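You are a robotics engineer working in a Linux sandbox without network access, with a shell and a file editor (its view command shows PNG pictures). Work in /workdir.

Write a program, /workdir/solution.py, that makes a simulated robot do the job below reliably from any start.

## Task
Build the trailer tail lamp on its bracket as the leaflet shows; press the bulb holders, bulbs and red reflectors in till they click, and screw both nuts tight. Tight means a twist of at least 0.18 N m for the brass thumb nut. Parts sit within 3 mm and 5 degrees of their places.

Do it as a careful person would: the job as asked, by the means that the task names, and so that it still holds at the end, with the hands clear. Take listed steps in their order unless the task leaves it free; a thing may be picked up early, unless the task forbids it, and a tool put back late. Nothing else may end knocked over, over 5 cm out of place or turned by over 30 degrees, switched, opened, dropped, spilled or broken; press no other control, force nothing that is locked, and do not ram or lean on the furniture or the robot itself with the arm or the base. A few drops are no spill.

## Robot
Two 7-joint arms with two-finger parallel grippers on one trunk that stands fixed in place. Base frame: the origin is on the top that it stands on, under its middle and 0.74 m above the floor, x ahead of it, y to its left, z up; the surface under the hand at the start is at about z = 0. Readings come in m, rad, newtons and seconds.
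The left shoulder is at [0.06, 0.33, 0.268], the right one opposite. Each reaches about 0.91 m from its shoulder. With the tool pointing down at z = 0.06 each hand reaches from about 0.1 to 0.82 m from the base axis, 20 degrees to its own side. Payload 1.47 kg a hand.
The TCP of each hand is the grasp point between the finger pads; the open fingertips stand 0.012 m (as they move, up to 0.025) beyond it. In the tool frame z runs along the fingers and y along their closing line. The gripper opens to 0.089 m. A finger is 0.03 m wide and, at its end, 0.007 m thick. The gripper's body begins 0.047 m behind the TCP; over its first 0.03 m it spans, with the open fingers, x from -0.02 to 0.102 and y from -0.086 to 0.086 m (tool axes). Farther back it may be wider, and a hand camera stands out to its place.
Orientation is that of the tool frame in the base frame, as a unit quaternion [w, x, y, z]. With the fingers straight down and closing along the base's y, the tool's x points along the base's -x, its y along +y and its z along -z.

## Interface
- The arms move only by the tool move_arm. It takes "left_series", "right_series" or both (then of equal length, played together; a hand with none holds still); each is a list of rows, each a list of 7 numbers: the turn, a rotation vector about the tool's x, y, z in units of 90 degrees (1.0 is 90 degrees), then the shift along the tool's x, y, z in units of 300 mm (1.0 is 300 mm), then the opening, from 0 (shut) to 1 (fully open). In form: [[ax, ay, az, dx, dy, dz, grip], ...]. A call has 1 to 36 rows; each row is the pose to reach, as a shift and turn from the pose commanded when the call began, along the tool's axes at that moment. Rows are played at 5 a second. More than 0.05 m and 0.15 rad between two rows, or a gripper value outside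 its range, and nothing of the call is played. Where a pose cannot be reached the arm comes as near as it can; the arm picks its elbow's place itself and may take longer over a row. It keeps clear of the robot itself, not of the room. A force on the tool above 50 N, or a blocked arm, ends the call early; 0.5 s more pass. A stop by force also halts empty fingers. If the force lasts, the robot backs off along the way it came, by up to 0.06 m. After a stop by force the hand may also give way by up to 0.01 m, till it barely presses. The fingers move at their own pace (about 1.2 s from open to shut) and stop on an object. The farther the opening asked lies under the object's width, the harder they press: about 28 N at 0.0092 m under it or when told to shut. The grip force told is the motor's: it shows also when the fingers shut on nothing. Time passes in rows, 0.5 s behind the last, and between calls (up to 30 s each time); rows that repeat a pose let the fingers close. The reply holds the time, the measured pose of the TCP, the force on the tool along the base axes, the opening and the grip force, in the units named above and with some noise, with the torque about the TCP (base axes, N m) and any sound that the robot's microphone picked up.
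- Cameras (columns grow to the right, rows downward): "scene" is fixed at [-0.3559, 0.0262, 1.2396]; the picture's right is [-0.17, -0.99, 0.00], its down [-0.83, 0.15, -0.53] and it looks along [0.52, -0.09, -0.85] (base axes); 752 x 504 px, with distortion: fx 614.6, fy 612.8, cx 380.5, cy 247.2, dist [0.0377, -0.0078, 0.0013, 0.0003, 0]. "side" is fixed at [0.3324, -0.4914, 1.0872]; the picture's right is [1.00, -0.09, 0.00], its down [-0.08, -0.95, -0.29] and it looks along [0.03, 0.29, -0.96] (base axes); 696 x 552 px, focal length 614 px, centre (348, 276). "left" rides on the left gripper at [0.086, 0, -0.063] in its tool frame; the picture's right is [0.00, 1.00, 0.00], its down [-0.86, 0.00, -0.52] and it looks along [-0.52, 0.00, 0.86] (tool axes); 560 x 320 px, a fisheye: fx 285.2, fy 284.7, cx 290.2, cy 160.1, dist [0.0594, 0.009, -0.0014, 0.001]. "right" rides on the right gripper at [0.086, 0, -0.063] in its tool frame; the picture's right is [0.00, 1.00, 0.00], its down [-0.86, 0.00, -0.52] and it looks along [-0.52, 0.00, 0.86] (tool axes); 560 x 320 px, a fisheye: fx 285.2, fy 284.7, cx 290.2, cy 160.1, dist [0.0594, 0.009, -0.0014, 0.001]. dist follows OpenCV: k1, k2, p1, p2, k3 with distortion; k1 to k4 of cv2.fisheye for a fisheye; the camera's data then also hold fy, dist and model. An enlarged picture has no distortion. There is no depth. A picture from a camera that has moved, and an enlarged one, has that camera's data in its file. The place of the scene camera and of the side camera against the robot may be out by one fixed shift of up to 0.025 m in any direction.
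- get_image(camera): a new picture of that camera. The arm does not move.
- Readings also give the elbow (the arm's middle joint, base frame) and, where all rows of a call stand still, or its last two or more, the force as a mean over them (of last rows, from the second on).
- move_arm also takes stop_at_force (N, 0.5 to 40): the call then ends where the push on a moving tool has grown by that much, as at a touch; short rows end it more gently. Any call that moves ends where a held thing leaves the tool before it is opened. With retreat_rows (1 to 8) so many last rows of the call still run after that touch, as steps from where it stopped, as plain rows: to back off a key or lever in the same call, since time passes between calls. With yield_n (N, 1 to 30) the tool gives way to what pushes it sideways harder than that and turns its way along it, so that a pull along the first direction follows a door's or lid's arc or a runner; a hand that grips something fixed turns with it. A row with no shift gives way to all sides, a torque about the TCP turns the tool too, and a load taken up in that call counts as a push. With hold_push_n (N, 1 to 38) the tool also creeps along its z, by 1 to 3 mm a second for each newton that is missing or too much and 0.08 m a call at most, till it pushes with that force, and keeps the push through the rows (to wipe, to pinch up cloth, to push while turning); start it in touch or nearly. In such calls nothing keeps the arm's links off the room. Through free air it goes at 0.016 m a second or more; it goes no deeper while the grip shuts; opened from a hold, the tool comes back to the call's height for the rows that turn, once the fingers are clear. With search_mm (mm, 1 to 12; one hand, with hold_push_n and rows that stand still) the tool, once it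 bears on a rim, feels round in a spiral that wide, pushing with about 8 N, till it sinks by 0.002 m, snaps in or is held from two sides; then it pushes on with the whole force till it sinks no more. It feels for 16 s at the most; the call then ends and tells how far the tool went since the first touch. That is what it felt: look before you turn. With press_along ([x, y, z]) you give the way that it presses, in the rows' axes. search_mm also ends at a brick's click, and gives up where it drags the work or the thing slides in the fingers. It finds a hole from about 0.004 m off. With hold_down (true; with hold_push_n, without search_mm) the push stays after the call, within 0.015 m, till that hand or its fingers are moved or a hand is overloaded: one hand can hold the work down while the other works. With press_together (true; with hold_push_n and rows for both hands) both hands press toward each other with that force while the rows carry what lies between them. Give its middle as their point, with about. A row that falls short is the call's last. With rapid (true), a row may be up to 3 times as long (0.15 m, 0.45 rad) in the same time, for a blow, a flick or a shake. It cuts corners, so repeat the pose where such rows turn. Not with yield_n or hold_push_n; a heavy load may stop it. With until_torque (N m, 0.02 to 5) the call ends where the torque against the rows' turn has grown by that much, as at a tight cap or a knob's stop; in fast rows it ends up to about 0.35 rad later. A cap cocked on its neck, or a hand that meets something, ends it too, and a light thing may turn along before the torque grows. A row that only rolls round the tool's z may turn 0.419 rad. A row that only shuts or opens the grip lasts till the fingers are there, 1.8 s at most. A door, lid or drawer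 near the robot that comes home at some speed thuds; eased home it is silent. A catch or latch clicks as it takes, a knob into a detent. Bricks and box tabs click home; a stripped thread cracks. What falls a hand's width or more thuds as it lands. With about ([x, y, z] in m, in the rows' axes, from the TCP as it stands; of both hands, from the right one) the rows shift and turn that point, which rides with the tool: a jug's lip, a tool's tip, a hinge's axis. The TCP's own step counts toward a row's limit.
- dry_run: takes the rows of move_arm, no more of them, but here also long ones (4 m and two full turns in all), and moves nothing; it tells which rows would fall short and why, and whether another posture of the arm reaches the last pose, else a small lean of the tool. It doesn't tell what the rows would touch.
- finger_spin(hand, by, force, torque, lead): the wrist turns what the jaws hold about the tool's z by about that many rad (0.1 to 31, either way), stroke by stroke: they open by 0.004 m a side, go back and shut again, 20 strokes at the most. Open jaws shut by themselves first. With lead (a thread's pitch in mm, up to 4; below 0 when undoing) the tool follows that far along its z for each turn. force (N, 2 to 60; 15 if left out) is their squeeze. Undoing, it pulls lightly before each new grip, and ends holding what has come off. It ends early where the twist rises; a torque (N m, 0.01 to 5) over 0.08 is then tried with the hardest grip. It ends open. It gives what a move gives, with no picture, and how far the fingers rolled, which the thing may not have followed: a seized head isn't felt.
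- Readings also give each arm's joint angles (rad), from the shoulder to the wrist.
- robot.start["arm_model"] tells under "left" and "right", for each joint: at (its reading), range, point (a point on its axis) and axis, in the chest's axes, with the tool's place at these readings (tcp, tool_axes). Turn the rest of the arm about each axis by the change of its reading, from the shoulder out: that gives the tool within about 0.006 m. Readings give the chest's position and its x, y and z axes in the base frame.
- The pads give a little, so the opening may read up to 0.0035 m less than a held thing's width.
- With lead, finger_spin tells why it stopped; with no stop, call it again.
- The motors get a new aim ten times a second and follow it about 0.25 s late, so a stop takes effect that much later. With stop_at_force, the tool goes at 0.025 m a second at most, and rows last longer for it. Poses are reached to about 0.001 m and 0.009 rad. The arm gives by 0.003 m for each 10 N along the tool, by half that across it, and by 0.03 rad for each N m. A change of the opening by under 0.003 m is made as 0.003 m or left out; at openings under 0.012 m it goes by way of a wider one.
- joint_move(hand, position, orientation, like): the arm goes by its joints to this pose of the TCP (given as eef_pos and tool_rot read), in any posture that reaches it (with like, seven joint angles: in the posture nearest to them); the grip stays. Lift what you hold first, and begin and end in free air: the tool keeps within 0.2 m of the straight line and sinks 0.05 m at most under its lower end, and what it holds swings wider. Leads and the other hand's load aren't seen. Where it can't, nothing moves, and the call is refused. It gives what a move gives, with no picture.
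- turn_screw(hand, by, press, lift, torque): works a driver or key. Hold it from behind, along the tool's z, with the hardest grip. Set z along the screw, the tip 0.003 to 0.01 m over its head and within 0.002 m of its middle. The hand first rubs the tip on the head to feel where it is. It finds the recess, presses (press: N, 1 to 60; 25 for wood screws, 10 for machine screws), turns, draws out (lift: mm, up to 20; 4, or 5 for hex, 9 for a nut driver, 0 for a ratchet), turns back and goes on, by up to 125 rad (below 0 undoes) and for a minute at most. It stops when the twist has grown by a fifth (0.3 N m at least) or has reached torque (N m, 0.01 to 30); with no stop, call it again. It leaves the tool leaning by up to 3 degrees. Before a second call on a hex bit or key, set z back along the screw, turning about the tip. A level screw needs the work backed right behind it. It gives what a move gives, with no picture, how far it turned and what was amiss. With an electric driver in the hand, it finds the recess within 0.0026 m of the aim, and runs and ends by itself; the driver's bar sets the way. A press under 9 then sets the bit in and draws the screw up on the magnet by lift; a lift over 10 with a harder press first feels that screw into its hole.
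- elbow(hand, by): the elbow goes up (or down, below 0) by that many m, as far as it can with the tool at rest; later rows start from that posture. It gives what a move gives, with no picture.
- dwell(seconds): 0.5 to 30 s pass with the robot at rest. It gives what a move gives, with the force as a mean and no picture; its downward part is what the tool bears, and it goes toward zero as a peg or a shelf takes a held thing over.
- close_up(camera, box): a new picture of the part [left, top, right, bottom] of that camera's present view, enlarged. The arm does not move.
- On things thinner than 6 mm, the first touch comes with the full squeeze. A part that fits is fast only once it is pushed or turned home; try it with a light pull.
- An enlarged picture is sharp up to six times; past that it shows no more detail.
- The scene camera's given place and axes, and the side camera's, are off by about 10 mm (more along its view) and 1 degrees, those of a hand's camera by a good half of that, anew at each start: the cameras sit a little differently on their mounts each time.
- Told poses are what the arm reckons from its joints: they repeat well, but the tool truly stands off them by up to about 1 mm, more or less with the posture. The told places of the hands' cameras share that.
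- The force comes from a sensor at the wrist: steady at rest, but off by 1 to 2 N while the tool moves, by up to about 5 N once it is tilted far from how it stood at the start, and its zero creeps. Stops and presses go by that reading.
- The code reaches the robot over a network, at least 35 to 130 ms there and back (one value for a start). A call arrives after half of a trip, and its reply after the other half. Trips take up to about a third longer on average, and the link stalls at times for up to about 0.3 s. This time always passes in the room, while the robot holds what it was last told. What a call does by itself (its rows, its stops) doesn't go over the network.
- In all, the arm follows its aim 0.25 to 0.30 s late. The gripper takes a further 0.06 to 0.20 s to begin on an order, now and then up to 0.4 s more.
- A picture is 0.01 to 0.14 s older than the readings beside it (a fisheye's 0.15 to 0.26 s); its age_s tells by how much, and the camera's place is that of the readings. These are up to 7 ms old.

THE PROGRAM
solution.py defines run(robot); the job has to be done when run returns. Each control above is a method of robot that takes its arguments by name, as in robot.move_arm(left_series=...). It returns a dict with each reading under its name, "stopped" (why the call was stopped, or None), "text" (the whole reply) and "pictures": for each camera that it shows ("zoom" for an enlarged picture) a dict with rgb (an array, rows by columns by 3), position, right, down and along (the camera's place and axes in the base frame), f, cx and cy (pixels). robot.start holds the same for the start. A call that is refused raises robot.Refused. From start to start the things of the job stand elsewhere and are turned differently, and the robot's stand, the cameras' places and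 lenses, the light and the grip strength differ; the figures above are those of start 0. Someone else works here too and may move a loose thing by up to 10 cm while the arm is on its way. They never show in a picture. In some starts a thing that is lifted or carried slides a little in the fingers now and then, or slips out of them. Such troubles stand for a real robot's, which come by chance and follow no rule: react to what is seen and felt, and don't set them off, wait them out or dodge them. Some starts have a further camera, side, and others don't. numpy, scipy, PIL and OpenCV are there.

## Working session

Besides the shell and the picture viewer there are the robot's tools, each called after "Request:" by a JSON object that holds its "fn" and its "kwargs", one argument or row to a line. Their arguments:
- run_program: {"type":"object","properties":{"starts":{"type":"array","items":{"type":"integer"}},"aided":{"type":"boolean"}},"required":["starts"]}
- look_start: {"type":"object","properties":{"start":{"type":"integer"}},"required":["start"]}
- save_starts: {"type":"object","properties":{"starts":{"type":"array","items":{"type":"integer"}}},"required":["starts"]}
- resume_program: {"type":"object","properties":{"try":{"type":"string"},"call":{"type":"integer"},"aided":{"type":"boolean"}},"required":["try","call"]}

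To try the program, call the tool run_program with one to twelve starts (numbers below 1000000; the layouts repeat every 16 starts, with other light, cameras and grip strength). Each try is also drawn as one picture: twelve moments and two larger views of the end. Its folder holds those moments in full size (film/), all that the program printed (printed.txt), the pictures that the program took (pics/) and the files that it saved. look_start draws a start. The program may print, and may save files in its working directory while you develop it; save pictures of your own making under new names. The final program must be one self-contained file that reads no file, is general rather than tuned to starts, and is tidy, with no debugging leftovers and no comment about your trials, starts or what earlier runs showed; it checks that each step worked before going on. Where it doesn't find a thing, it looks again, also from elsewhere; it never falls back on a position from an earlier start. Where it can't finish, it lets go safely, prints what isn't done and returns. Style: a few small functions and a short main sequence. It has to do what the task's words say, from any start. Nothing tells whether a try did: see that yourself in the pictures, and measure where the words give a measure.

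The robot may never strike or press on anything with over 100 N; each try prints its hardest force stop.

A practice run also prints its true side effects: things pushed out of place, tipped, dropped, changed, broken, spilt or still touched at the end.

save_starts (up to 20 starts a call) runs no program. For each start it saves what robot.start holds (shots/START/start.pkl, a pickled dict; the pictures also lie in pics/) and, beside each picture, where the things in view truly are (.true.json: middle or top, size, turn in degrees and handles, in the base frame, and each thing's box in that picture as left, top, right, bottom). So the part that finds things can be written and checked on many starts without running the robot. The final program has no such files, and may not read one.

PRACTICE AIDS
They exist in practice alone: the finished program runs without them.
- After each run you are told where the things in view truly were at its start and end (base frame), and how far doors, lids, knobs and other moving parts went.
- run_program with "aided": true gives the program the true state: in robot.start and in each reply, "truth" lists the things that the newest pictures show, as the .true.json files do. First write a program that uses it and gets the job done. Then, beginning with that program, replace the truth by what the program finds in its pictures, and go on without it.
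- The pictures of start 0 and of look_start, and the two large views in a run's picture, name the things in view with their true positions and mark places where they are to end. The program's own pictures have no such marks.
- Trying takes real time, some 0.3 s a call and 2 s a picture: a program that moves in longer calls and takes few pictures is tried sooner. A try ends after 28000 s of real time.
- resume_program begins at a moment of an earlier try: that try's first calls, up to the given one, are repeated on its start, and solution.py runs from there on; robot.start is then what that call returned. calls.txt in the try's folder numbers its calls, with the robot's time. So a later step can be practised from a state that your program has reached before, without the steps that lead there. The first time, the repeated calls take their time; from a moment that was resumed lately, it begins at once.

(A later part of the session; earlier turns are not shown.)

```bash
cd /workdir && cat src/10_geometry.py src/20_robot.py src/30_motion.py
```

```text
import itertools
from contextlib import suppress
from dataclasses import dataclass, field
from functools import cached_property, lru_cache

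import cv2
import numpy as np
from scipy.optimize import least_squares
from scipy.sparse.csgraph import dijkstra
from scipy.spatial.transform import Rotation

UP = np.array([0.0, 0.0, 1.0])
FULL_OPEN = 0.089


class Trouble(Exception):
    """A step did not work out."""


class OutOfReach(Trouble):
    """An arm stopped short of where it was sent."""


class Stuck(Exception):
    """The job cannot go on."""


# ---------------------------------------------------------------- geometry

def unit(v):
    return v / (np.linalg.norm(v, axis=-1, keepdims=True) + 1e-12)


def turn(vector):
    return Rotation.from_rotvec(vector).as_matrix()


def turn_vector(matrix):
    return Rotation.from_matrix(matrix).as_rotvec()


def heading(v):
    return np.arctan2(v[1], v[0])


def level(yaw):
    return np.stack([np.cos(yaw), np.sin(yaw), 0.0 * yaw], -1)


def around(count):
    return np.arange(count) * 2 * np.pi / count


def grid(xs, ys, step, z=0.0):
    x, y = np.meshgrid(np.arange(xs[0], xs[1] + 1e-9, step), np.arange(ys[0], ys[1] + 1e-9, step))
    return np.c_[x.ravel(), y.ravel(), np.full(x.size, z)]


@dataclass
class Pose:
    """A frame: its origin p and its axes as the columns of R."""
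    p: np.ndarray
    R: np.ndarray = field(default_factory=lambda: np.eye(3))

    def __matmul__(self, other):
        if isinstance(other, Pose):
            return Pose(self @ other.p, self.R @ other.R)
        return np.asarray(other) @ self.R.T + self.p

    def inverse(self):
        return Pose(-self.p @ self.R, self.R.T)

    def shifted(self, by):
        return Pose(self.p + by, self.R)

    def nudged(self, change):
        """Shifted by change[:3] and turned about its origin by change[3:], both in the parent's axes."""
        return Pose(self.p + change[:3], turn(change[3:]) @ self.R)

    def spun(self, angle):
        """Turned about its own z."""
        return Pose(self.p, self.R @ turn(UP * angle))

    @property
    def yaw(self):
        return heading(self.R[:, 0])

    @property
    def tilt(self):
        return np.arccos(np.clip(self.R[2, 2], -1.0, 1.0))


def lies(pose):
    return abs(pose.R[2, 2]) < 0.8


def upright(p, yaw=0.0):
    return Pose(np.array(p, float), turn(UP * yaw))


def downward(p, yaw, lean=0.0):
    """Tool pose with its camera toward yaw; a lean above 0 points the fingers that way too."""
    return Pose(np.array(p, float), turn(UP * yaw) @ np.diag([1.0, -1.0, -1.0]) @ turn([0.0, lean, 0.0]))


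@dataclass
class Block:
    """An obstacle: a box of given half sizes, grown sideways by a radius."""
    pose: Pose
    half: tuple
    radius: float = 0.0

    def distance(self, points):
        d = np.abs((points - self.pose.p) @ self.pose.R) - self.half
        flat = np.maximum(d[..., :2], 0.0)
        side = np.hypot(flat[..., 0], flat[..., 1]) + np.minimum(d[..., :2].max(-1), 0.0) - self.radius
        return np.hypot(np.maximum(side, 0.0), np.maximum(d[..., 2], 0.0)) + np.minimum(np.maximum(side, d[..., 2]), 0.0)

    @cached_property
    def faces(self):
        """Outward normals of planes that enclose the block, and how far they lie from its middle."""
        normals = np.r_[level(around(24 if self.radius else 4)), [UP, -UP]]
        return normals @ self.pose.R.T, np.abs(normals) @ self.half + 0.99 * self.radius * (normals[:, 2] == 0)

    def hides(self, eye, points, margin=0.0):
        """Which points lie behind the block, grown by a margin, as seen from the eye."""
        normals, limits = self.faces
        rate = normals @ (points - eye).T + 1e-12
        reach = (limits + margin - normals @ (eye - self.pose.p))[:, None] / rate
        return np.where(rate < 0, reach, 0.0).max(0) < np.where(rate > 0, reach, 1.0).min(0, initial=1.0)


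def block(frame, xs, ys, zs, radius=0.0):
    span = np.array([xs, ys, zs], float)
    return Block(frame @ Pose(span.mean(1)), np.ptp(span, axis=1) / 2, radius)


def post(p, radius, height):
    return block(upright(p), (0, 0), (0, 0), (0, height), radius)


def gap(balls, blocks):
    """Least distance from each set of balls (..., n, [x y z r]) to the blocks, 0.1 m at most."""
    least = np.full(balls.shape[:-2], 0.1)
    for b in blocks:
        near = np.abs(balls[..., :3] - b.pose.p).max(-1) - balls[..., 3] < np.linalg.norm(b.half) + b.radius + 0.1
        if near.any():
            d = np.full(near.shape, 0.1)
            d[near] = b.distance(balls[near][:, :3]) - balls[near][:, 3]
            least = np.minimum(least, d.min(-1))
    return least


def ball_gap(balls, others):
    """Least distance from each set of balls to another set (one for all, or one each)."""
    d = np.linalg.norm(balls[..., :, None, :3] - others[..., None, :, :3], axis=-1)
    return (d - balls[..., :, None, 3] - others[..., None, :, 3]).min((-1, -2))


def ball_row(a, b, radius, count):
    return [[*p, radius] for p in np.linspace(a, b, count)]


def balls_hide(balls, eye, points):
    """Which points lie behind any of the balls, as seen from the eye."""
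    centres, hidden = balls[:, :3] - eye, []
    ranges = np.linalg.norm(centres, axis=1)
    for sight in np.array_split(points - eye, 1 + len(points) // 4000):
        behind = np.linalg.norm(sight, axis=1, keepdims=True) > ranges - balls[:, 3]
        hidden.append(((unit(sight) @ centres.T > np.sqrt(np.maximum(ranges ** 2 - balls[:, 3] ** 2, 0.0))) & behind).any(1))
    return np.concatenate(hidden)


# ---------------------------------------------------------------- the robot's shape and kinematics

def tip_reach(opening):
    """How far the fingertips stand beyond the TCP."""
    return np.sqrt(0.055 ** 2 - (0.0355 - (FULL_OPEN - opening) / 2) ** 2) - 0.030


def hand_balls(opening):
    """The gripper, its camera and the wrist as balls in the tool frame."""
    tip, half, k = tip_reach(opening), opening / 2, opening / FULL_OPEN
    balls = [[0.088, 0, -0.075, 0.022], [0.055, 0, -0.11, 0.014], [-0.04, 0, -0.1, 0.024]]
    balls += ball_row([0, -0.028, -0.07], [0, 0.028, -0.07], 0.026, 3)
    balls += ball_row([0, -0.02, -0.11], [0, 0.02, -0.11], 0.034, 2)
    balls += ball_row([0, 0, -0.15], [0, 0, -0.255], 0.046, 4)
    for s in (-1, 1):
        balls += ball_row([-0.0115, s * (half + 0.0035), tip - 0.0035], [0.0115, s * (half + 0.0035), tip - 0.0035], 0.0038, 5)
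        for back in (0.016, 0.028, 0.04):
            balls += ball_row([-0.009, s * (half + 0.0065), tip - back], [0.009, s * (half + 0.0065), tip - back], 0.0072, 3)
        balls += ball_row([0, s * (half + 0.011), tip - 0.046], [0, s * (0.048 + 0.03 * k), -0.036 - 0.031 * k], 0.011, 3)
    return np.array(balls)


def robot_blocks():
    """The parts of the robot that stand still: the mast and the feet of the arms."""
    origin = upright([0, 0, 0])
    blocks = [post([0, 0, 0], 0.05, 0.085), block(origin, (-0.115, 0.075), (-0.035, 0.035), (0.085, 0.11)),
              block(Pose(np.array([0, 0, 0.11]), turn([0, -0.272, 0])), (0, 0), (0, 0), (0, 0.65), 0.035),
              block(origin, (-0.2, -0.06), (-0.09, 0.09), (0.74, 0.92))]
    for y in (-0.33, 0.33):
        blocks += [post([0.06, y, 0], 0.064, 0.012), post([0.06, y, 0], 0.047, 0.2),
                   block(upright([0.06, y, 0]), (-0.085, 0), (-0.025, 0.025), (0.015, 0.055))]
    return blocks


FOOT_GUARDS = np.array([[x, y, z, 0.07] for y in (-0.33, 0.33) for x, z in ((0.075, 0.061), (0.06, 0.169), (0.03, 0.05))])


def raised(pose, height):
    """A pose lifted by a height: straight up, or slanting away from an arm's foot that is close by."""
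    away = min((pose.p - FOOT_GUARDS[:, :3]) * [1, 1, 0], key=np.linalg.norm)
    return pose.shifted(height * (UP + 0.25 * unit(away) * (np.linalg.norm(away) < 0.11)))


class Chain:
    """Kinematics of one arm, for many postures at once."""

    def __init__(self, model, chest):
        self.at, (self.low, self.high) = np.array(model["at"]), np.array(model["range"]).T
        self.points, self.axes = np.array(model["point"]) + chest, unit(np.array(model["axis"]))
        self.tool = Pose(np.array(model["tcp"]) + chest, Rotation.from_matrix(np.array(model["tool_axes"]).T).as_matrix())
        self.shoulder, self.sense = self.points[0], np.sign(self.axes[0, 2])
        shoulder, _, upper, elbow, wrist = self.points[:5]
        fore = wrist + self.axes[4] * ((elbow - wrist) @ self.axes[4])
        self.links = [(0, ball_row(shoulder - 0.03 * self.axes[1], shoulder + 0.03 * self.axes[1], 0.062, 2)),
                      (1, ball_row(shoulder * 0.7 + upper * 0.3, upper * 0.8 + shoulder * 0.2, 0.062, 3)),
                      (2, [[*elbow, 0.08]]),
                      (3, ball_row(fore * 0.8 + wrist * 0.2, fore * 0.2 + wrist * 0.8, 0.056, 4)),
                      (4, [[*wrist, 0.058]])]

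    def motions(self, q):
        """How each link has moved from the model's posture: turns (n, 7, 3, 3) and shifts (n, 7, 3)."""
        R, t, turns, shifts = np.eye(3), np.zeros(3), [], []
        for point, axis, angle in zip(self.points, self.axes, (q - self.at).T):
            step = turn(angle[:, None] * axis)
            t = t + (R @ (point - step @ point)[..., None])[..., 0]
            R = R @ step
            turns.append(R)
            shifts.append(t)
        return np.stack(turns, 1), np.stack(shifts, 1)

    def poses(self, q):
        turns, shifts = self.motions(q)
        return [Pose(t, R) @ self.tool for R, t in zip(turns[:, 6], shifts[:, 6])]

    def balls(self, q, carried):
        """The arm's balls, followed by those given in the tool frame, for each posture."""
        R, t = self.motions(q)
        groups = self.links + [(6, np.c_[self.tool @ carried[:, :3], carried[:, 3]])]
        link = np.concatenate([[k] * len(b) for k, b in groups])
        rest = np.concatenate([b for _, b in groups])
        centres = np.einsum("nkij,kj->nki", R[:, link], rest[:, :3]) + t[:, link]
        return np.concatenate([centres, np.broadcast_to(rest[:, 3:], centres.shape[:2] + (1,))], -1)

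    def solve(self, poses, q):
        """Postures for the tool poses, from the guesses q and with their third joint kept; and which are true."""
        p, R, q = np.array([a.p for a in poses]), np.array([a.R for a in poses]), np.array(q, float)
        for _ in range(30):
            turns, shifts = self.motions(q)
            tcp = turns[:, 6] @ self.tool.p + shifts[:, 6]
            miss = np.c_[p - tcp, 0.3 * turn_vector(R @ (turns[:, 6] @ self.tool.R).transpose(0, 2, 1))]
            axes = np.einsum("nkij,kj->nki", turns, self.axes)
            points = np.einsum("nkij,kj->nki", turns, self.points) + shifts
            J = np.concatenate([np.cross(axes, tcp[:, None] - points), 0.3 * axes], -1)
            J[:, 2] = 0.0
            step = (J @ np.linalg.solve(J.transpose(0, 2, 1) @ J + 1e-4 * np.eye(6), miss[..., None]))[..., 0]
            if np.abs(step).max() < 1e-5:
                break
            q += step / np.maximum(1.0, np.abs(step).max(1, keepdims=True) / 0.5)
            q[:, 6] = (q[:, 6] + np.pi) % (2 * np.pi) - np.pi
            q[:, :6] = np.clip(q[:, :6], self.low[:6] + 0.06, self.high[:6] - 0.06)
        return q, (np.linalg.norm(miss, axis=1) < 5e-4) & (np.abs(q[:, 6]) < self.high[6] - 0.12)

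    def guesses(self, pose, swivels):
        """Rough elbow-up postures for a tool pose; close to the arm's foot, also with the wrist turned over."""
        wrist = pose.p - 0.2 * pose.R[:, 2] - self.shoulder
        base, roll = self.sense * heading(wrist), self.sense * (heading(wrist) - pose.yaw)
        found = [[base - 0.7 * s, -0.1, s, 2.0, 0.0, 1.1, roll] for s in swivels]
        if np.hypot(*wrist[:2]) < 0.23:
            found += [[base - s, -0.25, s, 2.8, -2.9 * np.sign(s), -0.55, roll + np.pi] for s in swivels if s]
        return found


# ---------------------------------------------------------------- moving the arms

JOINT_WEIGHTS = np.array([1.0, 1.0, 1.0, 1.0, 0.7, 0.7, 0.35])
MOST_FOLDED = 2.92  # with its elbow bent further, an arm swings it about
ON_THE_WAY = np.array([0.015, 0.004, 0.05])  # room kept from things, from the robot and from the table


class Cell:
    """The robot, its newest readings and what is known to stand around it."""

    def __init__(self, robot):
        self.robot, self.reading, self.random = robot, robot.start, np.random.default_rng(0)
        self.own, self.keep_out, self.lamp, self.parts, self.hunches, self.clicks = robot_blocks(), {}, None, [], [], 0
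        self.arms = [Arm(self, "left"), Arm(self, "right")]

    def call(self, control, **arguments):
        reply = getattr(self.robot, control)(**arguments)
        if "left_eef_pos" in reply:
            self.reading = reply
        self.clicks += any(line.startswith("heard") and ("snap" in line or "click" in line) for line in reply["text"].splitlines())
        return reply

    def blocks(self, but=()):
        """The blocks of all things whose places are known."""
        return [b for part in self.parts if part.pose and part not in but for b in part.kind.shape.blocks(part.pose)]


class Arm:
    """One arm. Once it has a rest posture, it waits there whenever the other arm works."""

    def __init__(self, cell, name):
        self.cell, self.name, start = cell, name, cell.robot.start
        self.chain = Chain(start["arm_model"][name], np.array(start["chest position"]))
        self.camera_error, self.asked, self.aim = Pose(np.zeros(3)), FULL_OPEN, self.pose
        self.plan = self.load = self.in_hand = self.hover = self.rest = None
        self.resting, self.shunned = False, np.full((1, 7), 9.0)

    def read(self, what):
        return np.array(self.cell.reading[f"{self.name}_{what}"])

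    @property
    def other(self):
        return self.cell.arms[self.name == "left"]

    @property
    def pose(self):
        return Pose(self.read("eef_pos"), Rotation.from_quat(np.roll(self.read("tool_rot"), -1)).as_matrix())

    @property
    def opening(self):
        return float(np.clip(self.read("gripper_width"), 0.0, FULL_OPEN))

    @property
    def joints(self):
        return self.read("joint angles")

    @property
    def force(self):
        return self.read("mean force" if f"{self.name}_mean force" in self.cell.reading else "contact_force")

    def carried(self):
        """The balls of the hand and of what it holds, in the tool frame."""
        hand = hand_balls(self.opening)
        return hand if self.load is None else np.r_[hand, self.load.kind.shape.balls(self.in_hand)]

    def clearance(self, q, carried, but=()):
        """For each posture, the room that is left to the things around, to the robot itself and to the table."""
        balls = self.chain.balls(q, carried)
        waiting = self.other.joints if self.other.rest is None else self.other.rest
        other = self.other.chain.balls(waiting[None], hand_balls(FULL_OPEN))[0]
        big, own = balls[0, :, 3] > 0.02, balls[0, :, 3] > 0.003
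        guards = np.r_[FOOT_GUARDS, [[*self.other.chain.shoulder, 0.143]]]
        robot = [gap(balls[:, 2:], self.cell.own), ball_gap(balls[:, 5:][:, own[5:]], guards) + 0.002,
                 ball_gap(balls[:, big], other[other[:, 3] > 0.02]) - 0.051, ball_gap(balls[:, 10:][:, big[10:]], balls[:, :4]) - 0.005]
        things = gap(balls, [*self.cell.blocks(but), *self.cell.keep_out.values()])
        return np.c_[things, np.min(robot, 0), (balls[..., 2] - balls[..., 3]).min(1)]

    def postures(self, poses, swivels=(0.0, 0.5, -0.5, 1.0, -1.0)):
        """The postures that reach the poses, and the number of the pose that each belongs to."""
        numbers, rough = zip(*[(k, q) for k, pose in enumerate(poses) for q in self.chain.guesses(pose, swivels)])
        q, true = self.chain.solve([poses[k] for k in numbers], rough)
        true &= q[:, 3] < MOST_FOLDED
        return q[true], np.array(numbers)[true]

    def awkwardness(self, q):
        """A cost for postures that are twisted, folded, stretched, near a stop or like one that could not be reached."""
        to_stop = np.minimum(q - self.chain.low, self.chain.high - q).min(1)
        like_shunned = np.clip(1 - np.linalg.norm((q[:, None] - self.shunned) * JOINT_WEIGHTS, axis=2) / 0.8, 0, 1).sum(1)
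        folded = np.maximum(0, q[:, 3] - 2.8) * np.maximum(0, q[:, 5] - 0.6)
        return (0.3 * np.abs(q[:, 2]) + 0.05 * q[:, 4] ** 2 + 15 * folded + np.maximum(0, 0.9 - q[:, 3])
                + 2 * np.maximum(0, 0.3 - to_stop) + 4 * like_shunned)

    def distance(self, q):
        return np.linalg.norm((q - self.joints) * JOINT_WEIGHTS, axis=1)

    def waypoints(self, ends):
        """Clear postures to pass through between two ends: above and round them, between them and over the table."""
        random, foot = self.cell.random, self.chain.shoulder * [1, 1, 0]
        shifts = np.r_[np.outer([0.04, 0.08, 0.15, 0.25], UP), random.uniform([-0.1, -0.15, -0.03], [0.25, 0.15, 0.15], (40, 3))]
        near = [(pose.shifted(shift), q) for pose, q in zip(self.chain.poses(ends), ends) for shift in shifts]
        spots = [downward(foot + level(a) * r + UP * (0.11 + 0.4 * z ** 2), a + roll)
                 for a, r, z, roll in random.uniform([-2.6, 0.22, 0.0, -2.6], [2.6, 0.6, 1.0, 2.6], (80, 4))]
        between = ends[0] + np.outer(np.clip(random.uniform(-0.5, 1.5, 140), 0, 1), ends[1] - ends[0])
        q = np.r_[self.chain.solve(*zip(*near))[0], self.postures(spots, (0.0,))[0],
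                  between + random.normal(0, 0.25, between.shape) + [0, -0.1, 0, 0, 0, 0.1, 0]]
        q = q[((q > self.chain.low + 0.05) & (q < self.chain.high - 0.05)).all(1)]
        return q[(self.clearance(q, self.carried()) > ON_THE_WAY + 0.005).all(1)]

    def route(self, goal):
        """Postures that lead to the goal with nothing in between, or None. A load is kept low."""
        carried, nodes = self.carried(), np.array([self.joints, goal])
        ends = self.clearance(nodes, carried)

        @lru_cache(None)
        def free(a, b):
            steps = np.linspace(nodes[a], nodes[b], 3 + int(np.abs(nodes[a] - nodes[b]) @ JOINT_WEIGHTS / 0.06))
            need = np.min([ON_THE_WAY] + [np.minimum(0.8 * ends[k], ends[k]) - 0.002 for k in (a, b) if k < 2], 0)
            return (self.clearance(steps, carried) > need).all()

        if free(0, 1):
            return [goal]
        nodes = np.r_[nodes, self.waypoints(nodes)]
        height = np.array([pose.p[2] for pose in self.chain.poses(nodes)]) * (4.0 if self.load else 0.0)
        apart = np.linalg.norm((nodes[:, None] - nodes) * JOINT_WEIGHTS, axis=2)
        near = np.argsort(np.argsort(apart)) < np.where(np.arange(len(nodes)) < 2, 40, 16)[:, None]
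        cost = (near | near.T) * (apart + 0.1) * (1 + height[:, None] + height)
        while True:
            before, way = dijkstra(cost, indices=0, return_predecessors=True)[1], [1]
            while way[0] > 0:
                way.insert(0, before[way[0]])
            if way[0] < 0:
                return None
            blocked = [(a, b) for a, b in zip(way, way[1:]) if not free(a, b)]
            for a, b in blocked:
                cost[a, b] = cost[b, a] = 0.0
            if not blocked:
                legs = [0]
                while legs[-1] != 1:
                    legs.append(next(b for b in way[::-1] if free(legs[-1], b)))
                return list(nodes[legs[1:]])

    def jump(self, posture):
        """Go by the joints to a posture, if the tool runs nearly straight on the way and the robot agrees."""
        poses = self.chain.poses(np.linspace(self.joints, posture, 9))
        path, goal = np.array([pose.p for pose in poses]), poses[-1]
        if np.abs(path - np.linspace(path[0], path[-1], 9)).max() > 0.12 or path[:, 2].min() < path[[0, -1], 2].min() - 0.035:
            return False
        try:
            reply = self.cell.call("joint_move", hand=self.name, position=goal.p.tolist(), like=posture.tolist(),
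                                   orientation=np.roll(Rotation.from_matrix(goal.R).as_quat(), 1).tolist())
        except self.cell.robot.Refused:
            return False
        if self.heed(reply, goal)["stopped"]:
            raise Trouble(f"the {self.name} arm was stopped on its way")
        return True

    def swing(self, goal):
        """Go straight by the joints to a posture, in shorter legs where need be; False where the arm went astray."""
        start, done, share = self.joints, 0.0, 1.0
        self.resting, self.hover = False, None
        while done < 1:
            posture = start + (goal - start) * (done + share)
            if not self.jump(posture):
                if share * np.abs(goal - start).max() > 0.25:
                    share /= 2
                    continue
                self.move(self.chain.poses(posture[None])[0])
            if self.distance(posture[None])[0] > 0.7:
                if np.linalg.norm(self.chain.poses(goal[None])[0].p - self.pose.p) < 0.03 and np.abs(goal - posture)[6] < 0.8:
                    self.move(self.chain.poses(goal[None])[0])
                return False
            done += share
        return True

    def stands_for(self, posture):
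        """Whether the arm is clear of everything and holds the tool just as that posture would."""
        miss = self.chain.poses(posture[None])[0].inverse() @ self.pose
        close = np.linalg.norm(np.r_[miss.p, 0.1 * turn_vector(miss.R)]) < 0.005
        return close and self.clearance(self.joints[None], self.carried())[0, 0] > ON_THE_WAY[0]

    def travel(self, goal, tries=3):
        """Go to a posture round whatever is in the way; False where there is no way."""
        if self.other.rest is not None and not self.other.resting:
            self.other.park()
        for _ in range(tries):
            way = self.route(goal)
            with suppress(OutOfReach):
                if way and (all(self.swing(node) for node in way) or self.stands_for(goal)):
                    self.hover = self.aim
                    return True
        self.shun(goal)
        return False

    def shun(self, posture):
        self.shunned = np.r_[self.shunned, [posture]]

    def park(self):
        if not self.travel(self.rest, tries=5):
            raise Trouble(f"the {self.name} arm finds no way out of the other's way")
        self.resting = True

    def choose_rest(self):
        """Settle on a raised posture to wait in, turned away from the other arm as far as there is room."""
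        outward = np.sign(self.chain.shoulder[1]) * self.chain.sense
        q = np.array([[outward * a, -0.5, 0.0, 1.3, 0.0, 1.7, 0.0] for a in np.arange(-0.5, 0.6, 0.1)])
        free = np.logical_and.accumulate(self.clearance(q, self.carried())[:, 0] > 0.04)
        self.rest = q[max(free.sum() - 1, 0)]
        self.park()

    def heed(self, reply, goal):
        """Keep track of where the arm was sent, and notice when its load is gone or it falls short."""
        short = "out of reach" in reply["text"]
        self.aim = self.pose if reply["stopped"] or short or goal is None else goal
        if self.load and (self.opening < self.load.kind.grip.width / 2 or "left the tool" in (reply["stopped"] or "")):
            part, self.load = self.load, None
            part.last_seen = self.pose @ self.in_hand.p
            raise Trouble(f"the {part} slipped out of the fingers")
        if short and goal and np.linalg.norm(goal.p - self.pose.p) > 0.003:
            self.shun(self.joints)
            raise OutOfReach(f"the {self.name} arm cannot get there")
        return reply

    def rows(self, goal, step):
        shift, spin = (goal.p - self.aim.p) @ self.aim.R, turn_vector(self.aim.R.T @ goal.R)
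        count = int(min(32, max(np.linalg.norm(shift) / step, np.linalg.norm(spin) / 0.12))) + 1
        return [[*(spin * k / (np.pi / 2)), *(shift * k / 0.3), self.asked / FULL_OPEN] for k in np.arange(1, count + 1) / count]

    def move(self, goal, step=0.03, linger=0, **options):
        """Go straight to a pose, in rows of about the given length."""
        rows = self.rows(goal, step)
        reply = self.cell.call("move_arm", **{self.name + "_series": np.array(rows + rows[-1:] * linger).tolist()}, **options)
        return self.heed(reply, None if "hold_push_n" in options else goal)

    def correct(self, goal):
        """Take out what the arm misses a pose by."""
        for share in (0.9, 0.6):
            miss = np.r_[goal.p - self.pose.p, turn_vector(goal.R @ self.pose.R.T)]
            if np.linalg.norm(miss * [1, 1, 0.5, 0.05, 0.05, 0.1]) > 0.0005:
                self.move(self.aim.nudged(share * miss))

    def home_in(self, goal):
        self.move(goal, 0.012)
        self.correct(goal)

    def feel(self, by, force=3.5, step=0.002):
        """Move slowly by a shift; True where the tool touched something on the way."""
        return bool(self.move(self.aim.shifted(by), step, stop_at_force=force)["stopped"])

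    def push(self, force, seconds, **options):
        """Press straight down with a force, for a while."""
        return self.move(self.aim, linger=int(5 * seconds), hold_push_n=force, press_along=(-UP @ self.aim.R).tolist(), **options)

    def set_fingers(self, opening):
        self.asked = float(np.clip(opening, 0.0, FULL_OPEN))
        return self.move(self.aim, linger=1)
```

```bash
cd /workdir && cat src/40_looking.py src/50_shapes.py src/60_seeing.py
```

```text
# ---------------------------------------------------------------- taking pictures

COLOURS = {  # ranges of hue, of saturation, of brightness against the table's and against that nearby
    "red": ((-20, 14), (0.38, 2)), "orange": ((18, 41), (0.5, 2)), "brass": ((39, 62), (0.3, 2)), "blue": ((195, 235), (0.22, 2)),
    "wood": ((22, 46), (0.22, 0.66)), "plain": (None, (-1, 0.35)), "dark": (None, (-1, 0.35), (-1, 0.82)),
    "pale": (None, (-1, 0.25), (0.88, 9)), "white": (None, (-1, 0.28), (0.9, 9), (1.06, 9))}
TONES = ((-60, 300, 6), (0, 1, 0.12), (0, 2.5, 0.15), (0, 2.5, 0.1))  # the scales of these four, and how softly a range ends
CAMERA = Pose(np.array([0.086, 0.0, -0.063]), turn([0.0, -0.543, 0.0]) @ turn([0.0, 0.0, np.pi / 2]))


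class View:
    """An enlarged picture from a hand's camera, round a point and some angle to each side of it."""

    def __init__(self, arm, point, angle):
        cell, lens = arm.cell, arm.cell.robot.start["pictures"][arm.name]
        x, y, z = (arm.pose @ CAMERA).inverse() @ point
        off = np.arctan2(np.hypot(x, y), z)
        middle = [lens["cx"], lens["cy"]] + lens["f"] * off * (1 + lens["dist"][0] * off ** 2) * unit(np.array([x, y]))
        size, half = np.array(lens["rgb"].shape[1::-1]), lens["f"] * angle * np.array([1.0, 0.6])
        middle = np.clip(middle, half, size - half)
        cell.call("dwell", seconds=0.5)
        picture = cell.call("close_up", camera=arm.name, box=np.r_[middle - half, middle + half].astype(int).tolist())["pictures"]["zoom"]
        self.arm, self.point, self.rgb, self.f = arm, point, np.asarray(picture["rgb"], np.uint8), picture["f"]
        self.centre = np.array([picture["cx"], picture["cy"]]) - 0.5
        axes = np.array([picture["right"], picture["down"], picture["along"]]).T
        self.told, self.tool = Pose(np.array(picture["position"]), Rotation.from_matrix(axes).as_matrix()), arm.pose
        self.balls = np.concatenate([a.chain.balls(a.joints[None], hand_balls(a.opening)[a is arm:])[0] for a in cell.arms])
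        self.develop()

    def develop(self):
        """Take out the colour cast, and scale the picture so that its grain has a slope of about one."""
        smooth = cv2.GaussianBlur(np.float32(self.rgb), (0, 0), 0.9)
        some = smooth[::4, ::4].reshape(-1, 3)
        grey = some[(np.ptp(some, axis=1) < 0.22 * some.max(1)) & (some.max(1) > 70)]
        smooth = smooth / np.median(grey if len(grey) > 100 else some + 1, 0)
        hue, saturation, brightness = cv2.split(cv2.cvtColor(smooth, cv2.COLOR_RGB2HSV))
        self.scale = self.f / np.linalg.norm(self.point - self.camera.p)
        coarse = cv2.resize(np.uint8(np.clip(brightness * 100, 1, 255)), None, None, *[min(1.0, 200 / self.scale)] * 2, cv2.INTER_AREA)
        nearby = cv2.resize(np.float32(cv2.medianBlur(coarse, 17)), hue.shape[::-1]) / 100
        tones = (hue + 60) % 360 - 60, saturation, brightness, brightness / nearby
        self.tones = [np.uint8(np.clip((tone - low) / (high - low), 0, 1) * 255 + 0.5) for tone, (low, high, _) in zip(tones, TONES)]
        self.image = smooth / np.float32(0.004 + 2.5 * np.median(np.linalg.norm(np.gradient(smooth[::3], axis=1), axis=2)))

    @lru_cache(4)
    def colour(self, name):
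        """For each pixel, how far it is of a colour (0 to 1). A mirror has none, but is "busy" with edges."""
        if name == "busy":
            return np.minimum(self.busy * np.float32(4 / 255), 1) * self.colour("plain")
        within = [cv2.LUT(tone, np.float32(np.clip(0.5 + (np.ptp(span) / 2 - np.abs(np.linspace(low, high, 256) - np.mean(span))) / soft, 0, 1)))
                  for tone, span, (low, high, soft) in zip(self.tones, COLOURS[name], TONES) if span]
        return np.min(within, 0)

    @cached_property
    def busy(self):
        return cv2.GaussianBlur(np.uint8(255) * (np.abs(self.grain(1.0)) > 0.4), (0, 0), 0.005 * self.scale)

    @lru_cache(3)
    def grain(self, blur):
        """For each pixel, the doubled direction across the edges near it, as a complex number of size 0 to 1."""
        gx, gy = np.gradient(self.image, axis=(1, 0))
        xx, yy, xy = (cv2.GaussianBlur(np.einsum("ijk,ijk->ij", a, b), (0, 0), blur) for a, b in ((gx, gx), (gy, gy), (gx, gy)))
        return np.pad(((xx - yy + 2j * xy) / (xx + yy + 1.0))[1:-1, 1:-1], 1)

    @property
    def camera(self):
        return self.told @ self.arm.camera_error

    def pixels(self, points):
        local = self.camera.inverse() @ points
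        return local[..., :2] / np.maximum(local[..., 2:], 1e-3) * self.f + self.centre

    def look_up(self, image, points, offsets=np.zeros((1, 3))):
        """The values of an image at each point plus each offset."""
        camera = self.camera
        x, y, z = np.float32(camera.inverse() @ points).T[:, :, None] + np.float32(offsets @ camera.R).T[:, None]
        scale, (cx, cy) = np.float32(self.f) / np.maximum(z, 1e-3), np.float32(self.centre + 0.5)
        height, width = image.shape
        return image.take(np.int32(np.clip(y * scale + cy, 0, height - 1)) * width + np.int32(np.clip(x * scale + cx, 0, width - 1)))

    def rays(self, pixels):
        return np.c_[(pixels - self.centre) / self.f, np.ones(len(pixels))] @ self.camera.R.T

    def sees(self, points, blocks=(), margin=0.0):
        """Which points are in the picture and hidden neither by the robot nor by the blocks."""
        pixels, eye = self.pixels(points), self.camera.p
        seen = ((pixels > 2) & (pixels < np.array(self.rgb.shape[1::-1]) - 3)).all(1)
        seen[seen] = ~balls_hide(self.balls + [0, 0, 0, margin / 3], eye, points[seen])
        for b in [*self.arm.cell.own, *blocks]:
            seen[seen] = ~b.hides(eye, points[seen], margin)
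        return seen


def viewpoints(arm, point, distance, slant, yaws):
    """Clear postures from which the arm's camera sees a point, each with a cost."""
    sight = CAMERA.R @ unit(np.array([0.0, -0.12, 1.0]))
    tools = [downward([0, 0, 0], yaw, lean) for yaw in yaws for lean in (-0.35, 0.0, 0.3, 0.6, 0.9, 1.2)]
    tools = [t.shifted(point - t @ (CAMERA.p + sight * distance)) for t in tools]
    q, k = arm.postures(tools, (0.0, 0.7, -0.7))
    if not len(q):
        return []
    carried, blocks = arm.carried(), arm.cell.own + arm.cell.blocks()
    clear = (arm.clearance(q, carried) > ON_THE_WAY + [0.01, 0.01, 0.01]).all(1)
    found = []
    for posture, tool, balls in zip(q[clear], np.array(tools)[k[clear]], arm.chain.balls(q, carried[1:])[clear]):
        eye, spots = tool @ CAMERA.p, point + np.r_[level(around(4)) * 0.02, [UP * 0]] + UP * 0.045
        hidden = np.any([balls_hide(balls, eye, spots)] + [b.hides(eye, spots) for b in blocks], 0).mean()
        cost = 3 * hidden + 2 * abs(np.arccos(unit(eye - point)[2]) - slant) + 0.7 * arm.resting
        found.append((cost + 0.1 * arm.distance(posture[None])[0] + 0.7 * arm.awkwardness(posture[None])[0], arm, posture))
    return found


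def look_at(arms, point, distance, angle, slant=0.3, yaws=around(12), whim=0.0):
    """Take a picture of a point from some distance; with a whim, from a less obvious side."""
    found = [f for arm in arms for f in viewpoints(arm, point, distance, slant, yaws)]
    found.sort(key=lambda f: f[0] + whim * f[1].cell.random.random())
    for _, arm, posture in found[:4]:
        if arm.travel(posture, tries=1):
            return View(arm, point, angle)
    return None


# ---------------------------------------------------------------- what the things look like (sizes in mm)

MM = 0.001


def ring(radius, z, x=0.0, y=0.0, sides=48):
    return (level(np.linspace(0, 2 * np.pi, sides + 1)) * radius + [x, y, z]) * MM


def oblong(xs, ys, z):
    return np.array([[xs[i], ys[j], z] for i, j in ((0, 0), (1, 0), (1, 1), (0, 1), (0, 0))]) * MM


def dots(line, step):
    """Evenly spaced points on a line of straight legs, each with the line's direction: (n, 6)."""
    legs = np.diff(line, axis=0)
    ends = np.cumsum(np.linalg.norm(legs, axis=1))
    count = max(int(ends[-1] / step), min(len(legs) * 3, 14))
    at = (np.arange(count) + 0.5) * ends[-1] / count
    k = np.searchsorted(ends, at)
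    return np.c_[line[k + 1] - unit(legs[k]) * (ends[k] - at)[:, None], unit(legs[k])]


class Shape:
    """A thing in its own frame, put together from turned bodies, boxes, holes, lines and spots of colour."""

    def __init__(self, step):
        self.step, self.bodies, self.solids, self.holes, self.paint = step * MM, [], [], [], {}
        self.marks, self.skin = np.zeros((0, 6)), np.zeros((0, 3))

    def lines(self, *lines):
        self.marks = np.vstack([self.marks] + [dots(line, self.step) for line in lines])
        return self

    def turned(self, *profile, x=0.0, y=0.0, outline=True):
        """A convex body round an upright axis, from its profile of (radius, height) pairs."""
        self.bodies += [np.vstack([ring(r, z, x, y)[1:] for r, z in profile])] * outline
        self.skin = np.vstack([self.skin] + [ring(r, z, x, y, 8)[1:] for r, z in (profile[0], max(profile), profile[-1])])
        self.solids += [post(np.array([x, y, z0]) * MM, min(r0, r1) * MM, (z1 - z0) * MM) for (r0, z0), (r1, z1) in zip(profile, profile[1:])]
        return self

    def box(self, xs, ys, zs, edges=True, frame=upright([0, 0, 0])):
        rims = [frame @ oblong(xs, ys, z) for z in zs]
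        self.solids.append(block(frame, *np.array([xs, ys, zs]) * MM))
        self.skin = np.vstack([self.skin] + [np.r_[rim[1:], dots(rim, 0.025)[:, :3]] for rim in rims])
        return self.lines(*rims[zs[1] - zs[0] < 5:]) if edges else self

    def hole(self, radius, top, bottom, x=0.0, y=0.0, narrows_to=None):
        self.holes.append((np.array([x, y, top]) * MM, radius * MM, dots(ring(narrows_to or radius, bottom, x, y), self.step)))
        return self.lines(ring(radius, top, x, y))

    def painted(self, colour, *spots):
        self.paint[colour] = np.vstack(spots)
        return self

    def edges(self, eye):
        """The edges that show from an eye point: points on them and their directions."""
        found = [self.marks]
        for cloud in self.bodies:
            sight = unit(cloud.mean(0) - eye)
            flat = (cloud - eye) @ np.linalg.svd(sight[None])[2][1:].T / ((cloud - eye) @ sight)[:, None]
            hull = cv2.convexHull(np.float32(flat), returnPoints=False)[:, 0]
            found.append(dots(cloud[np.r_[hull, hull[0]]], self.step))
        exits = [f[:, :3] for f in found]
        for middle, radius, far_rim in self.holes:
            mouth = eye + (far_rim[:, :3] - eye) * ((middle[2] - eye[2]) / (far_rim[:, 2:3] - eye[2]))
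            inside = (np.linalg.norm(mouth - middle, axis=1) < radius - 0.0005) & (eye[2] > middle[2])
            found.append(far_rim[inside])
            exits.append(mouth[inside])
        found, exits = np.vstack(found), np.vstack(exits)
        end_on = np.abs((unit(found[:, :3] - eye) * found[:, 3:]).sum(1)) > 0.85
        found = found[~np.any([end_on] + [solid.hides(eye, exits, -0.0001) for solid in self.solids], 0)]
        return found[:, :3], found[:, 3:]

    def spots(self, eye):
        """Its spots by colour, less those that a body of its main colour hides from an eye point."""
        (colour, main), *others = self.paint.items()
        bodies = [solid for solid in self.solids if solid.distance(main).min() < -0.001]
        shown = {name: spots[sum(body.hides(eye, spots) for body in bodies) + np.zeros(len(spots)) == 0] for name, spots in others}
        return {colour: main, **{name: spots for name, spots in shown.items() if len(spots)}}

    @cached_property
    def middle(self):
        return (self.skin.min(0) + self.skin.max(0)) / 2

    def blocks(self, pose):
        return [Block(pose @ solid.pose, solid.half, solid.radius) for solid in self.solids]

    def balls(self, pose):
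        return np.c_[pose @ self.skin, np.full(len(self.skin), 0.002)]


SOCKETS, STUDS, PEG_LINE, PLATE_TOP = (-62, 0, 62), (-120, 120), -66, 4


def bracket_shape():
    shape = Shape(5).box((-160, 160), (-93.3, 47), (0, PLATE_TOP)).box((-140, 140), (-30, 30), (PLATE_TOP, 14))
    for x in SOCKETS:
        shape.hole(9.5, 14, PLATE_TOP, x).lines(oblong((x - 20, x + 20), (-52, -40), PLATE_TOP))
    for x in STUDS:
        shape.turned((4, 14), (4, 69), (3, 70), x=x).lines(ring(3, 70, x))
        shape.turned((8, PLATE_TOP), (8, 10), (7, 11), x=x, y=PEG_LINE)
    shape.painted("dark", *[oblong((-x, x), (-18, 18), 14)[1:] for x in (31, 100)])
    shape.painted("pale", oblong((-95, 95), (-84, 39), PLATE_TOP)[1:], oblong((-150, 150), (-84, 0), PLATE_TOP)[1:])
    return shape.painted("orange", ring(2, PLATE_TOP, -62, -46, 2)).painted("red", ring(2, PLATE_TOP, 0, -46, 2))


def strip_shape(colour, height, window, stud_hole):
    shape = Shape(5).box((-140, 140), (-30, 30), (0, height))
    for x, radius in [(x, window) for x in SOCKETS] + [(x, stud_hole) for x in STUDS]:
        shape.hole(radius, height, 0, x)
    return shape.painted(colour, *[oblong((-x, x), (-20, 20), height)[1:] for x in (31, 93, 130)])


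def holder_shape(colour):
    shape = Shape(2).turned((8, 0), (8, 11.3)).turned((12, 11.3), (12, 27.5), (11.5, 28)).hole(7.8, 28, 16.2)
    return shape.painted(colour, ring(9.8, 27, sides=8), ring(9, 18, sides=4))


def cup_shape():
    shape = Shape(3).turned((25.5, 0), (25.5, 26), outline=False).lines(ring(25.6, 26)).hole(23.2, 26, 2.8, narrows_to=12.4)
    return shape.painted("busy", ring(23, 26, sides=8))


def lens_shape(colour):
    shape = Shape(3.5).turned((21, 0), (21, 7)).turned((25.5, 7), (25.5, 8.6))
    shape.turned((21.7, 8.6), (21.7, 26.3), (18.4, 32.8), (12.4, 37), (4, 38))
    return shape.painted(colour, ring(17, 26, sides=8), ring(8, 30, sides=3))


def bulb_shape(colour):
    shape = Shape(2).turned((6.5, 0), (7.2, 1.5), (7.2, 17), outline=False)
    shape.turned((9.4, 17), (9.4, 37.7), (8.6, 40), (5.6, 42.3), (2, 43))
    shape.lines(ring(6.9, 1), *[ring(9.5, z) for z in (17, 22, 24.7, 29, 31.7)])
    shape.painted(colour, *[np.array([[-6, y, z] for y in (-4, 0, 4)]) * MM for z in (19.5, 35, 38)])
    return shape.painted("plain", ring(3, 7, sides=4))


def washer_shape():
    return Shape(2).turned((11, 0), (11, 3)).hole(4.4, 3, 0).painted("white", ring(7.8, 3, sides=10))


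def nut_shape():
    shape = Shape(2).turned((8, 0), (8, 5)).turned((12.8, 5), (12.8, 18)).lines(ring(4.2, 0), ring(12.8, 5), ring(12.8, 18))
    return shape.hole(4.2, 18, 0).painted("brass", ring(9.5, 15, sides=10))


def reflector_shape():
    shape = Shape(3).turned((20, 0), (20, 12), (17, 13.6), (4, 14.2)).lines(ring(20, 9.8))
    return shape.painted("red", ring(14, 13.6, sides=8), ring(6, 14, sides=3))


def rack_shape():
    shape = Shape(4).box((-50, 50), (-20, 70), (0, 6)).box((-50, 50), (30, 66), (6, 18))
    for x in (-35, 0, 35):
        shape.lines(ring(8.5, 18, x, 48))
    return shape.painted("wood", oblong((-43, 43), (-13, 20), 6)[1:], oblong((-18, 18), (37, 60), 18)[1:], oblong((0, 0), (-12, 12), 6)[1:3])


def rest_shape():
    shape = Shape(4).box((-83, 83), (-9, 9), (0, 4)).box((-94, -83), (-22, 22), (0, 12)).box((83, 94), (-22, 22), (0, 12))
    return shape.painted("wood", oblong((-60, 60), (-3, 3), 4)[1:], oblong((-88, 88), (-15, 15), 10)[1:], np.zeros((1, 3)))


def leaflet_shape():
    sheet = Pose(UP * 0.003, turn([np.pi / 3, 0, 0]))
    shape = Shape(8).box((-212, 212), (0, 301), (-2, 0), frame=sheet).box((-212, 212), (0, 160), (0, 3), edges=False)
    shape.lines(*[sheet @ oblong((-x, x), (95, y), 0) for x, y in ((203, 183), (101.5, 271))], sheet @ oblong((0, 101.5), (7, 95), 0))
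    shape.painted("dark", sheet @ (np.array([[52, 140, 0], [52, 55, 0], [150, 61, 0], [-152, 225, 0], [-150, 50, 0]]) * MM))
    return shape.painted("pale", *[sheet @ oblong((-x, x), (14, y), 0)[1:] for x, y in ((195, 110), (95, 195), (10, 103))])


def tape_shape():
    return Shape(5).turned((55, 0), (55, 48)).lines(ring(55, 48), ring(39, 48)).painted("red", ring(47, 48, sides=12))


def can_shape():
    return Shape(5).turned((53, 0), (53, 125)).lines(ring(53, 125)).painted("busy", ring(48, 125, sides=12))


class Grip:
    """How wide a part is along a frame's y, between which heights, and how low the fingers may reach at its seat."""

    def __init__(self, width, band, lowest, frame=upright([0, 0, 0])):
        self.width, self.band, self.lowest, self.frame = width * MM, np.array(band) * MM, lowest * MM, frame


@dataclass(eq=False)
class Kind:
    """A sort of thing: its shape, the turns that make it look different, how it is gripped and how it is laid out."""
    name: str
    shape: Shape
    yaws: tuple = (0.0,)
    grip: Grip = None
    stance: Pose = field(default_factory=lambda: upright([0, 0, 0]))
    spare_grip: Grip = None

    @property
    def round(self):
        return all(solid.radius for solid in self.shape.solids)

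    def alike(self, pose, count):
        """The poses in which it would look the same and have the same side down; so many for a round thing."""
        return [pose.spun(a) for a in around(1 if lies(pose) else count if self.round else 2)]

    def resting(self, tilt):
        """Its pose on the bench when it is tipped over by an angle."""
        pose = Pose(np.zeros(3), turn([0, tilt, 0]))
        return pose.shifted(-(pose @ self.shape.middle) * [1, 1, 0] - UP * (pose @ self.shape.skin)[:, 2].min())


LAMP_COLOURS = ("orange", "red", "white")
LYING = Pose(np.array([-21.5, 0, 9.5]) * MM, turn([0, np.pi / 2, 0]))
BY_ITS_ENDS = Grip(43, (-6, 6), 0, Pose(UP * 0.0215, turn([np.pi / 2, 0, 0])))
BRACKET = Kind("bracket", bracket_shape(), around(120))
LEAFLET = Kind("leaflet", leaflet_shape(), around(90))
RACK = Kind("rack", rack_shape(), around(48))
REST = Kind("gasket's rest", rest_shape(), around(72)[:36])
TAPE = Kind("tape", tape_shape())
CAN = Kind("can", can_shape())
GASKET = Kind("gasket", strip_shape("blue", 4, 13, 5), around(120)[:60], Grip(60, (0, 4), -3), upright([0, 0, 0.012]))
COVER = Kind("cover", strip_shape("dark", 34, 23, 5), around(120)[:60], Grip(60, (0, 34), 12))
HOLDERS = [Kind(f"{c} holder", holder_shape(c), grip=Grip(24, (10, 28), 16)) for c in LAMP_COLOURS]
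BULBS = [Kind(f"{c} bulb", bulb_shape(c), around(24), Grip(19, (17, 38), 26.5), LYING, BY_ITS_ENDS) for c in LAMP_COLOURS]
LENSES = [Kind(f"{c} lens", lens_shape(c), grip=Grip(43, (10, 28), 12)) for c in LAMP_COLOURS]
CUP = Kind("cup", cup_shape(), grip=Grip(51, (0, 26), 10))
WASHER = Kind("washer", washer_shape(), grip=Grip(22, (0, 3), -2.5), stance=upright([0, 0, 0.018]))
NUT = Kind("nut", nut_shape(), grip=Grip(26, (5, 18), 6))
REFLECTOR = Kind("reflector", reflector_shape(), grip=Grip(40, (0, 12), 1.4))


# ---------------------------------------------------------------- finding shapes in pictures

def sample(image, pixels):
    pixels = np.float32(pixels)
    return cv2.remap(image, pixels[..., 0], pixels[..., 1], cv2.INTER_LINEAR, borderMode=cv2.BORDER_REPLICATE)


def match_edges(view, shape, pose, reach, blocks):
    """The picture's edge next to each visible edge point of the shape, up to some metres off.

    Gives the points, the normal of the plane through the eye and that edge, and how clear the edge is (0 to 1).
    """
    eye = view.camera.p
    points, directions = shape.edges(pose.inverse() @ eye)
    points, directions = pose @ points, directions @ pose.R.T
    seen = view.sees(points, blocks, 0.001)
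    points, directions = points[seen], directions[seen]
    if not len(points):
        return points, points, np.zeros(0), 0.0
    at = view.pixels(points)
    along = unit(view.pixels(points + 1e-4 * directions) - at)
    across = along[:, ::-1] * [1, -1]
    span = np.maximum(reach * view.f / np.linalg.norm(points - eye, axis=1), 1.2)
    steps = np.linspace(-1.2, 1.2, 2 * int(min(span.max(), 20)) + 9)
    spots = at[:, None] + (span[:, None] * steps)[..., None] * across[:, None]
    slope, stray = (np.linalg.norm(sample(view.image, spots + way) - sample(view.image, spots - way), axis=2) / 2
                    for way in (across[:, None], along[:, None]))
    clear = np.clip((slope ** 2 - 4 * stray ** 2) / (slope ** 2 + 1.0), 0.0, 1.0)
    a, b, c = slope[:, :-2], slope[:, 1:-1], slope[:, 2:]
    clear = clear[:, 1:-1] * ((b >= a) & (b > c))
    best = np.arange(len(at)), np.argmax(clear * b ** 0.3 * np.exp(-steps[1:-1] ** 2), 1)
    shift = steps[1:-1][best[1]] + (steps[1] - steps[0]) * np.clip(0.5 * (a - c)[best] / np.minimum((a - 2 * b + c)[best], -1e-9), -1, 1)
    found = at + (span * shift)[:, None] * across
    return points, unit(np.cross(view.rays(found), view.rays(found + along))), clear[best], seen.mean()


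def fit(views, shape, pose, spread, reaches, blocks=(), axes=np.eye(3)):
    """Move a shape till its edges lie on those in the views. The spread tells how far it may be off: shifts and turns along the axes."""
    start, change, stiffness = pose, np.zeros(6), np.diag(np.array(spread) ** -2.0)
    for reach in reaches:
        terms = []
        for view in views:
            points, normals, clear, _ = match_edges(view, shape, pose, reach, blocks)
            sight = points - view.camera.p
            terms.append((np.c_[normals @ axes, np.cross(points - pose.p, normals) @ axes], (sight * normals).sum(1),
                          clear * min(1.0, 60 / (len(clear) + 1)), 0.25 * np.maximum(reach, 1.5 * np.linalg.norm(sight, axis=1) / view.f)))
        rows, misses, weights, noises = (np.concatenate(x) for x in zip(*terms))
        step = np.zeros(6)
        for width in (4.0, 2.0, 1.5, 1.0, 1.0):
            w = weights / (noises ** 2 + ((misses + rows @ step) / width) ** 2)
            step = -np.linalg.solve((rows.T * w) @ rows + stiffness, (rows.T * w) @ misses + stiffness @ change)
        change += step
        pose = start.nudged(np.r_[axes @ change[:3], axes @ change[3:]])
    return pose


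def likeness(view, shape, pose, blocks=()):
    """How well the picture shows the shape in this pose (0 to 1), and what share of it is in sight."""
    _, _, clear, share = match_edges(view, shape, pose, 0.2 * shape.step, blocks)
    colours = [1.0]
    for colour, spots in shape.spots(pose.inverse() @ view.camera.p).items():
        spots = (pose @ spots)[view.sees(pose @ spots, blocks)]
        colours.append(view.look_up(view.colour(colour), spots).mean() if len(spots) else 0.5)
    return (clear.mean() * min(1.0, 0.25 + min(colours)) if share else 0.0), share


def coloured_spots(view, colour, height, size, stride):
    """Points at a height over the table where the picture shows a colour, and edges within some distance."""
    wide = int(size * view.scale) + 1
    patch = cv2.dilate(view.colour(colour), np.ones((2 * stride + 1,) * 2)) > 0.5
    patch &= cv2.blur(np.abs(view.grain(1.0)), (wide, wide)) > 0.12
    rays, eye = view.rays(np.argwhere(patch[::stride, ::stride])[:, ::-1] * stride), view.camera.p
    rays = rays[unit(rays)[:, 2] < -0.45]
    return eye + rays * ((height - eye[2]) / rays[:, 2:])


def guesses(view, shape, stance, yaws, blocks, count, within):
    """Rough poses for a thing that rests in the given stance: where its colours and edges suit the picture best."""
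    colour, main = next(iter(shape.paint.items()))
    size, stride = np.ptp(shape.skin, axis=0).max(), max(1, round(0.9 * shape.step * view.scale))
    anchor = main[np.argmin(np.linalg.norm(main - main.mean(0), axis=1))]
    spots = coloured_spots(view, colour, (stance @ anchor)[2], min(2 * size, 0.11), stride)
    spots = spots[within.distance(spots) < 0]
    spots, found, chosen = spots[view.sees(spots, blocks)], [], []
    for yaw in yaws:
        pose = upright([0, 0, 0], yaw) @ stance
        pose, good, paint = pose.shifted(-(pose @ anchor)), spots, np.ones(len(spots))
        for name, places in shape.spots(pose.inverse() @ UP).items():
            paint = np.minimum(paint, view.look_up(view.colour(name), good, pose @ places).mean(1))
            good, paint = good[paint > 0.45], paint[paint > 0.45]
        tiles = np.floor(good[:, :2] / (size + 0.04)) @ [1, 1000]
        for tile in np.unique(tiles):
            here, middle = good[tiles == tile], good[tiles == tile].mean(0)
            points, directions = (x[::1 + len(x) // 70] @ pose.R.T for x in shape.edges(pose.shifted(middle).inverse() @ view.camera.p))
            along = unit(np.subtract(*view.pixels(points + pose.p + middle + [1e-4 * directions, 0 * directions]))) @ [1, -1j]
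            edges = (view.look_up(view.grain(0.5 * stride), here, points + pose.p) @ np.complex64(-along ** 2)).real / (len(points) + 1)
            score = edges * np.minimum(1.0, 0.25 + paint[tiles == tile])
            for _ in range(2):
                k = np.argmax(score)
                found.append((score[k], pose.shifted(here[k])))
                score[np.linalg.norm(here - here[k], axis=1) < min(0.6 * size, 0.02)] = 0.0
    for score, pose in sorted(found, key=lambda f: -f[0]):
        if score > 0.25 and len(chosen) < count and all(np.abs(pose @ shape.skin - p @ shape.skin).max() > 3 * shape.step for p in chosen):
            chosen.append(pose)
    return chosen
```

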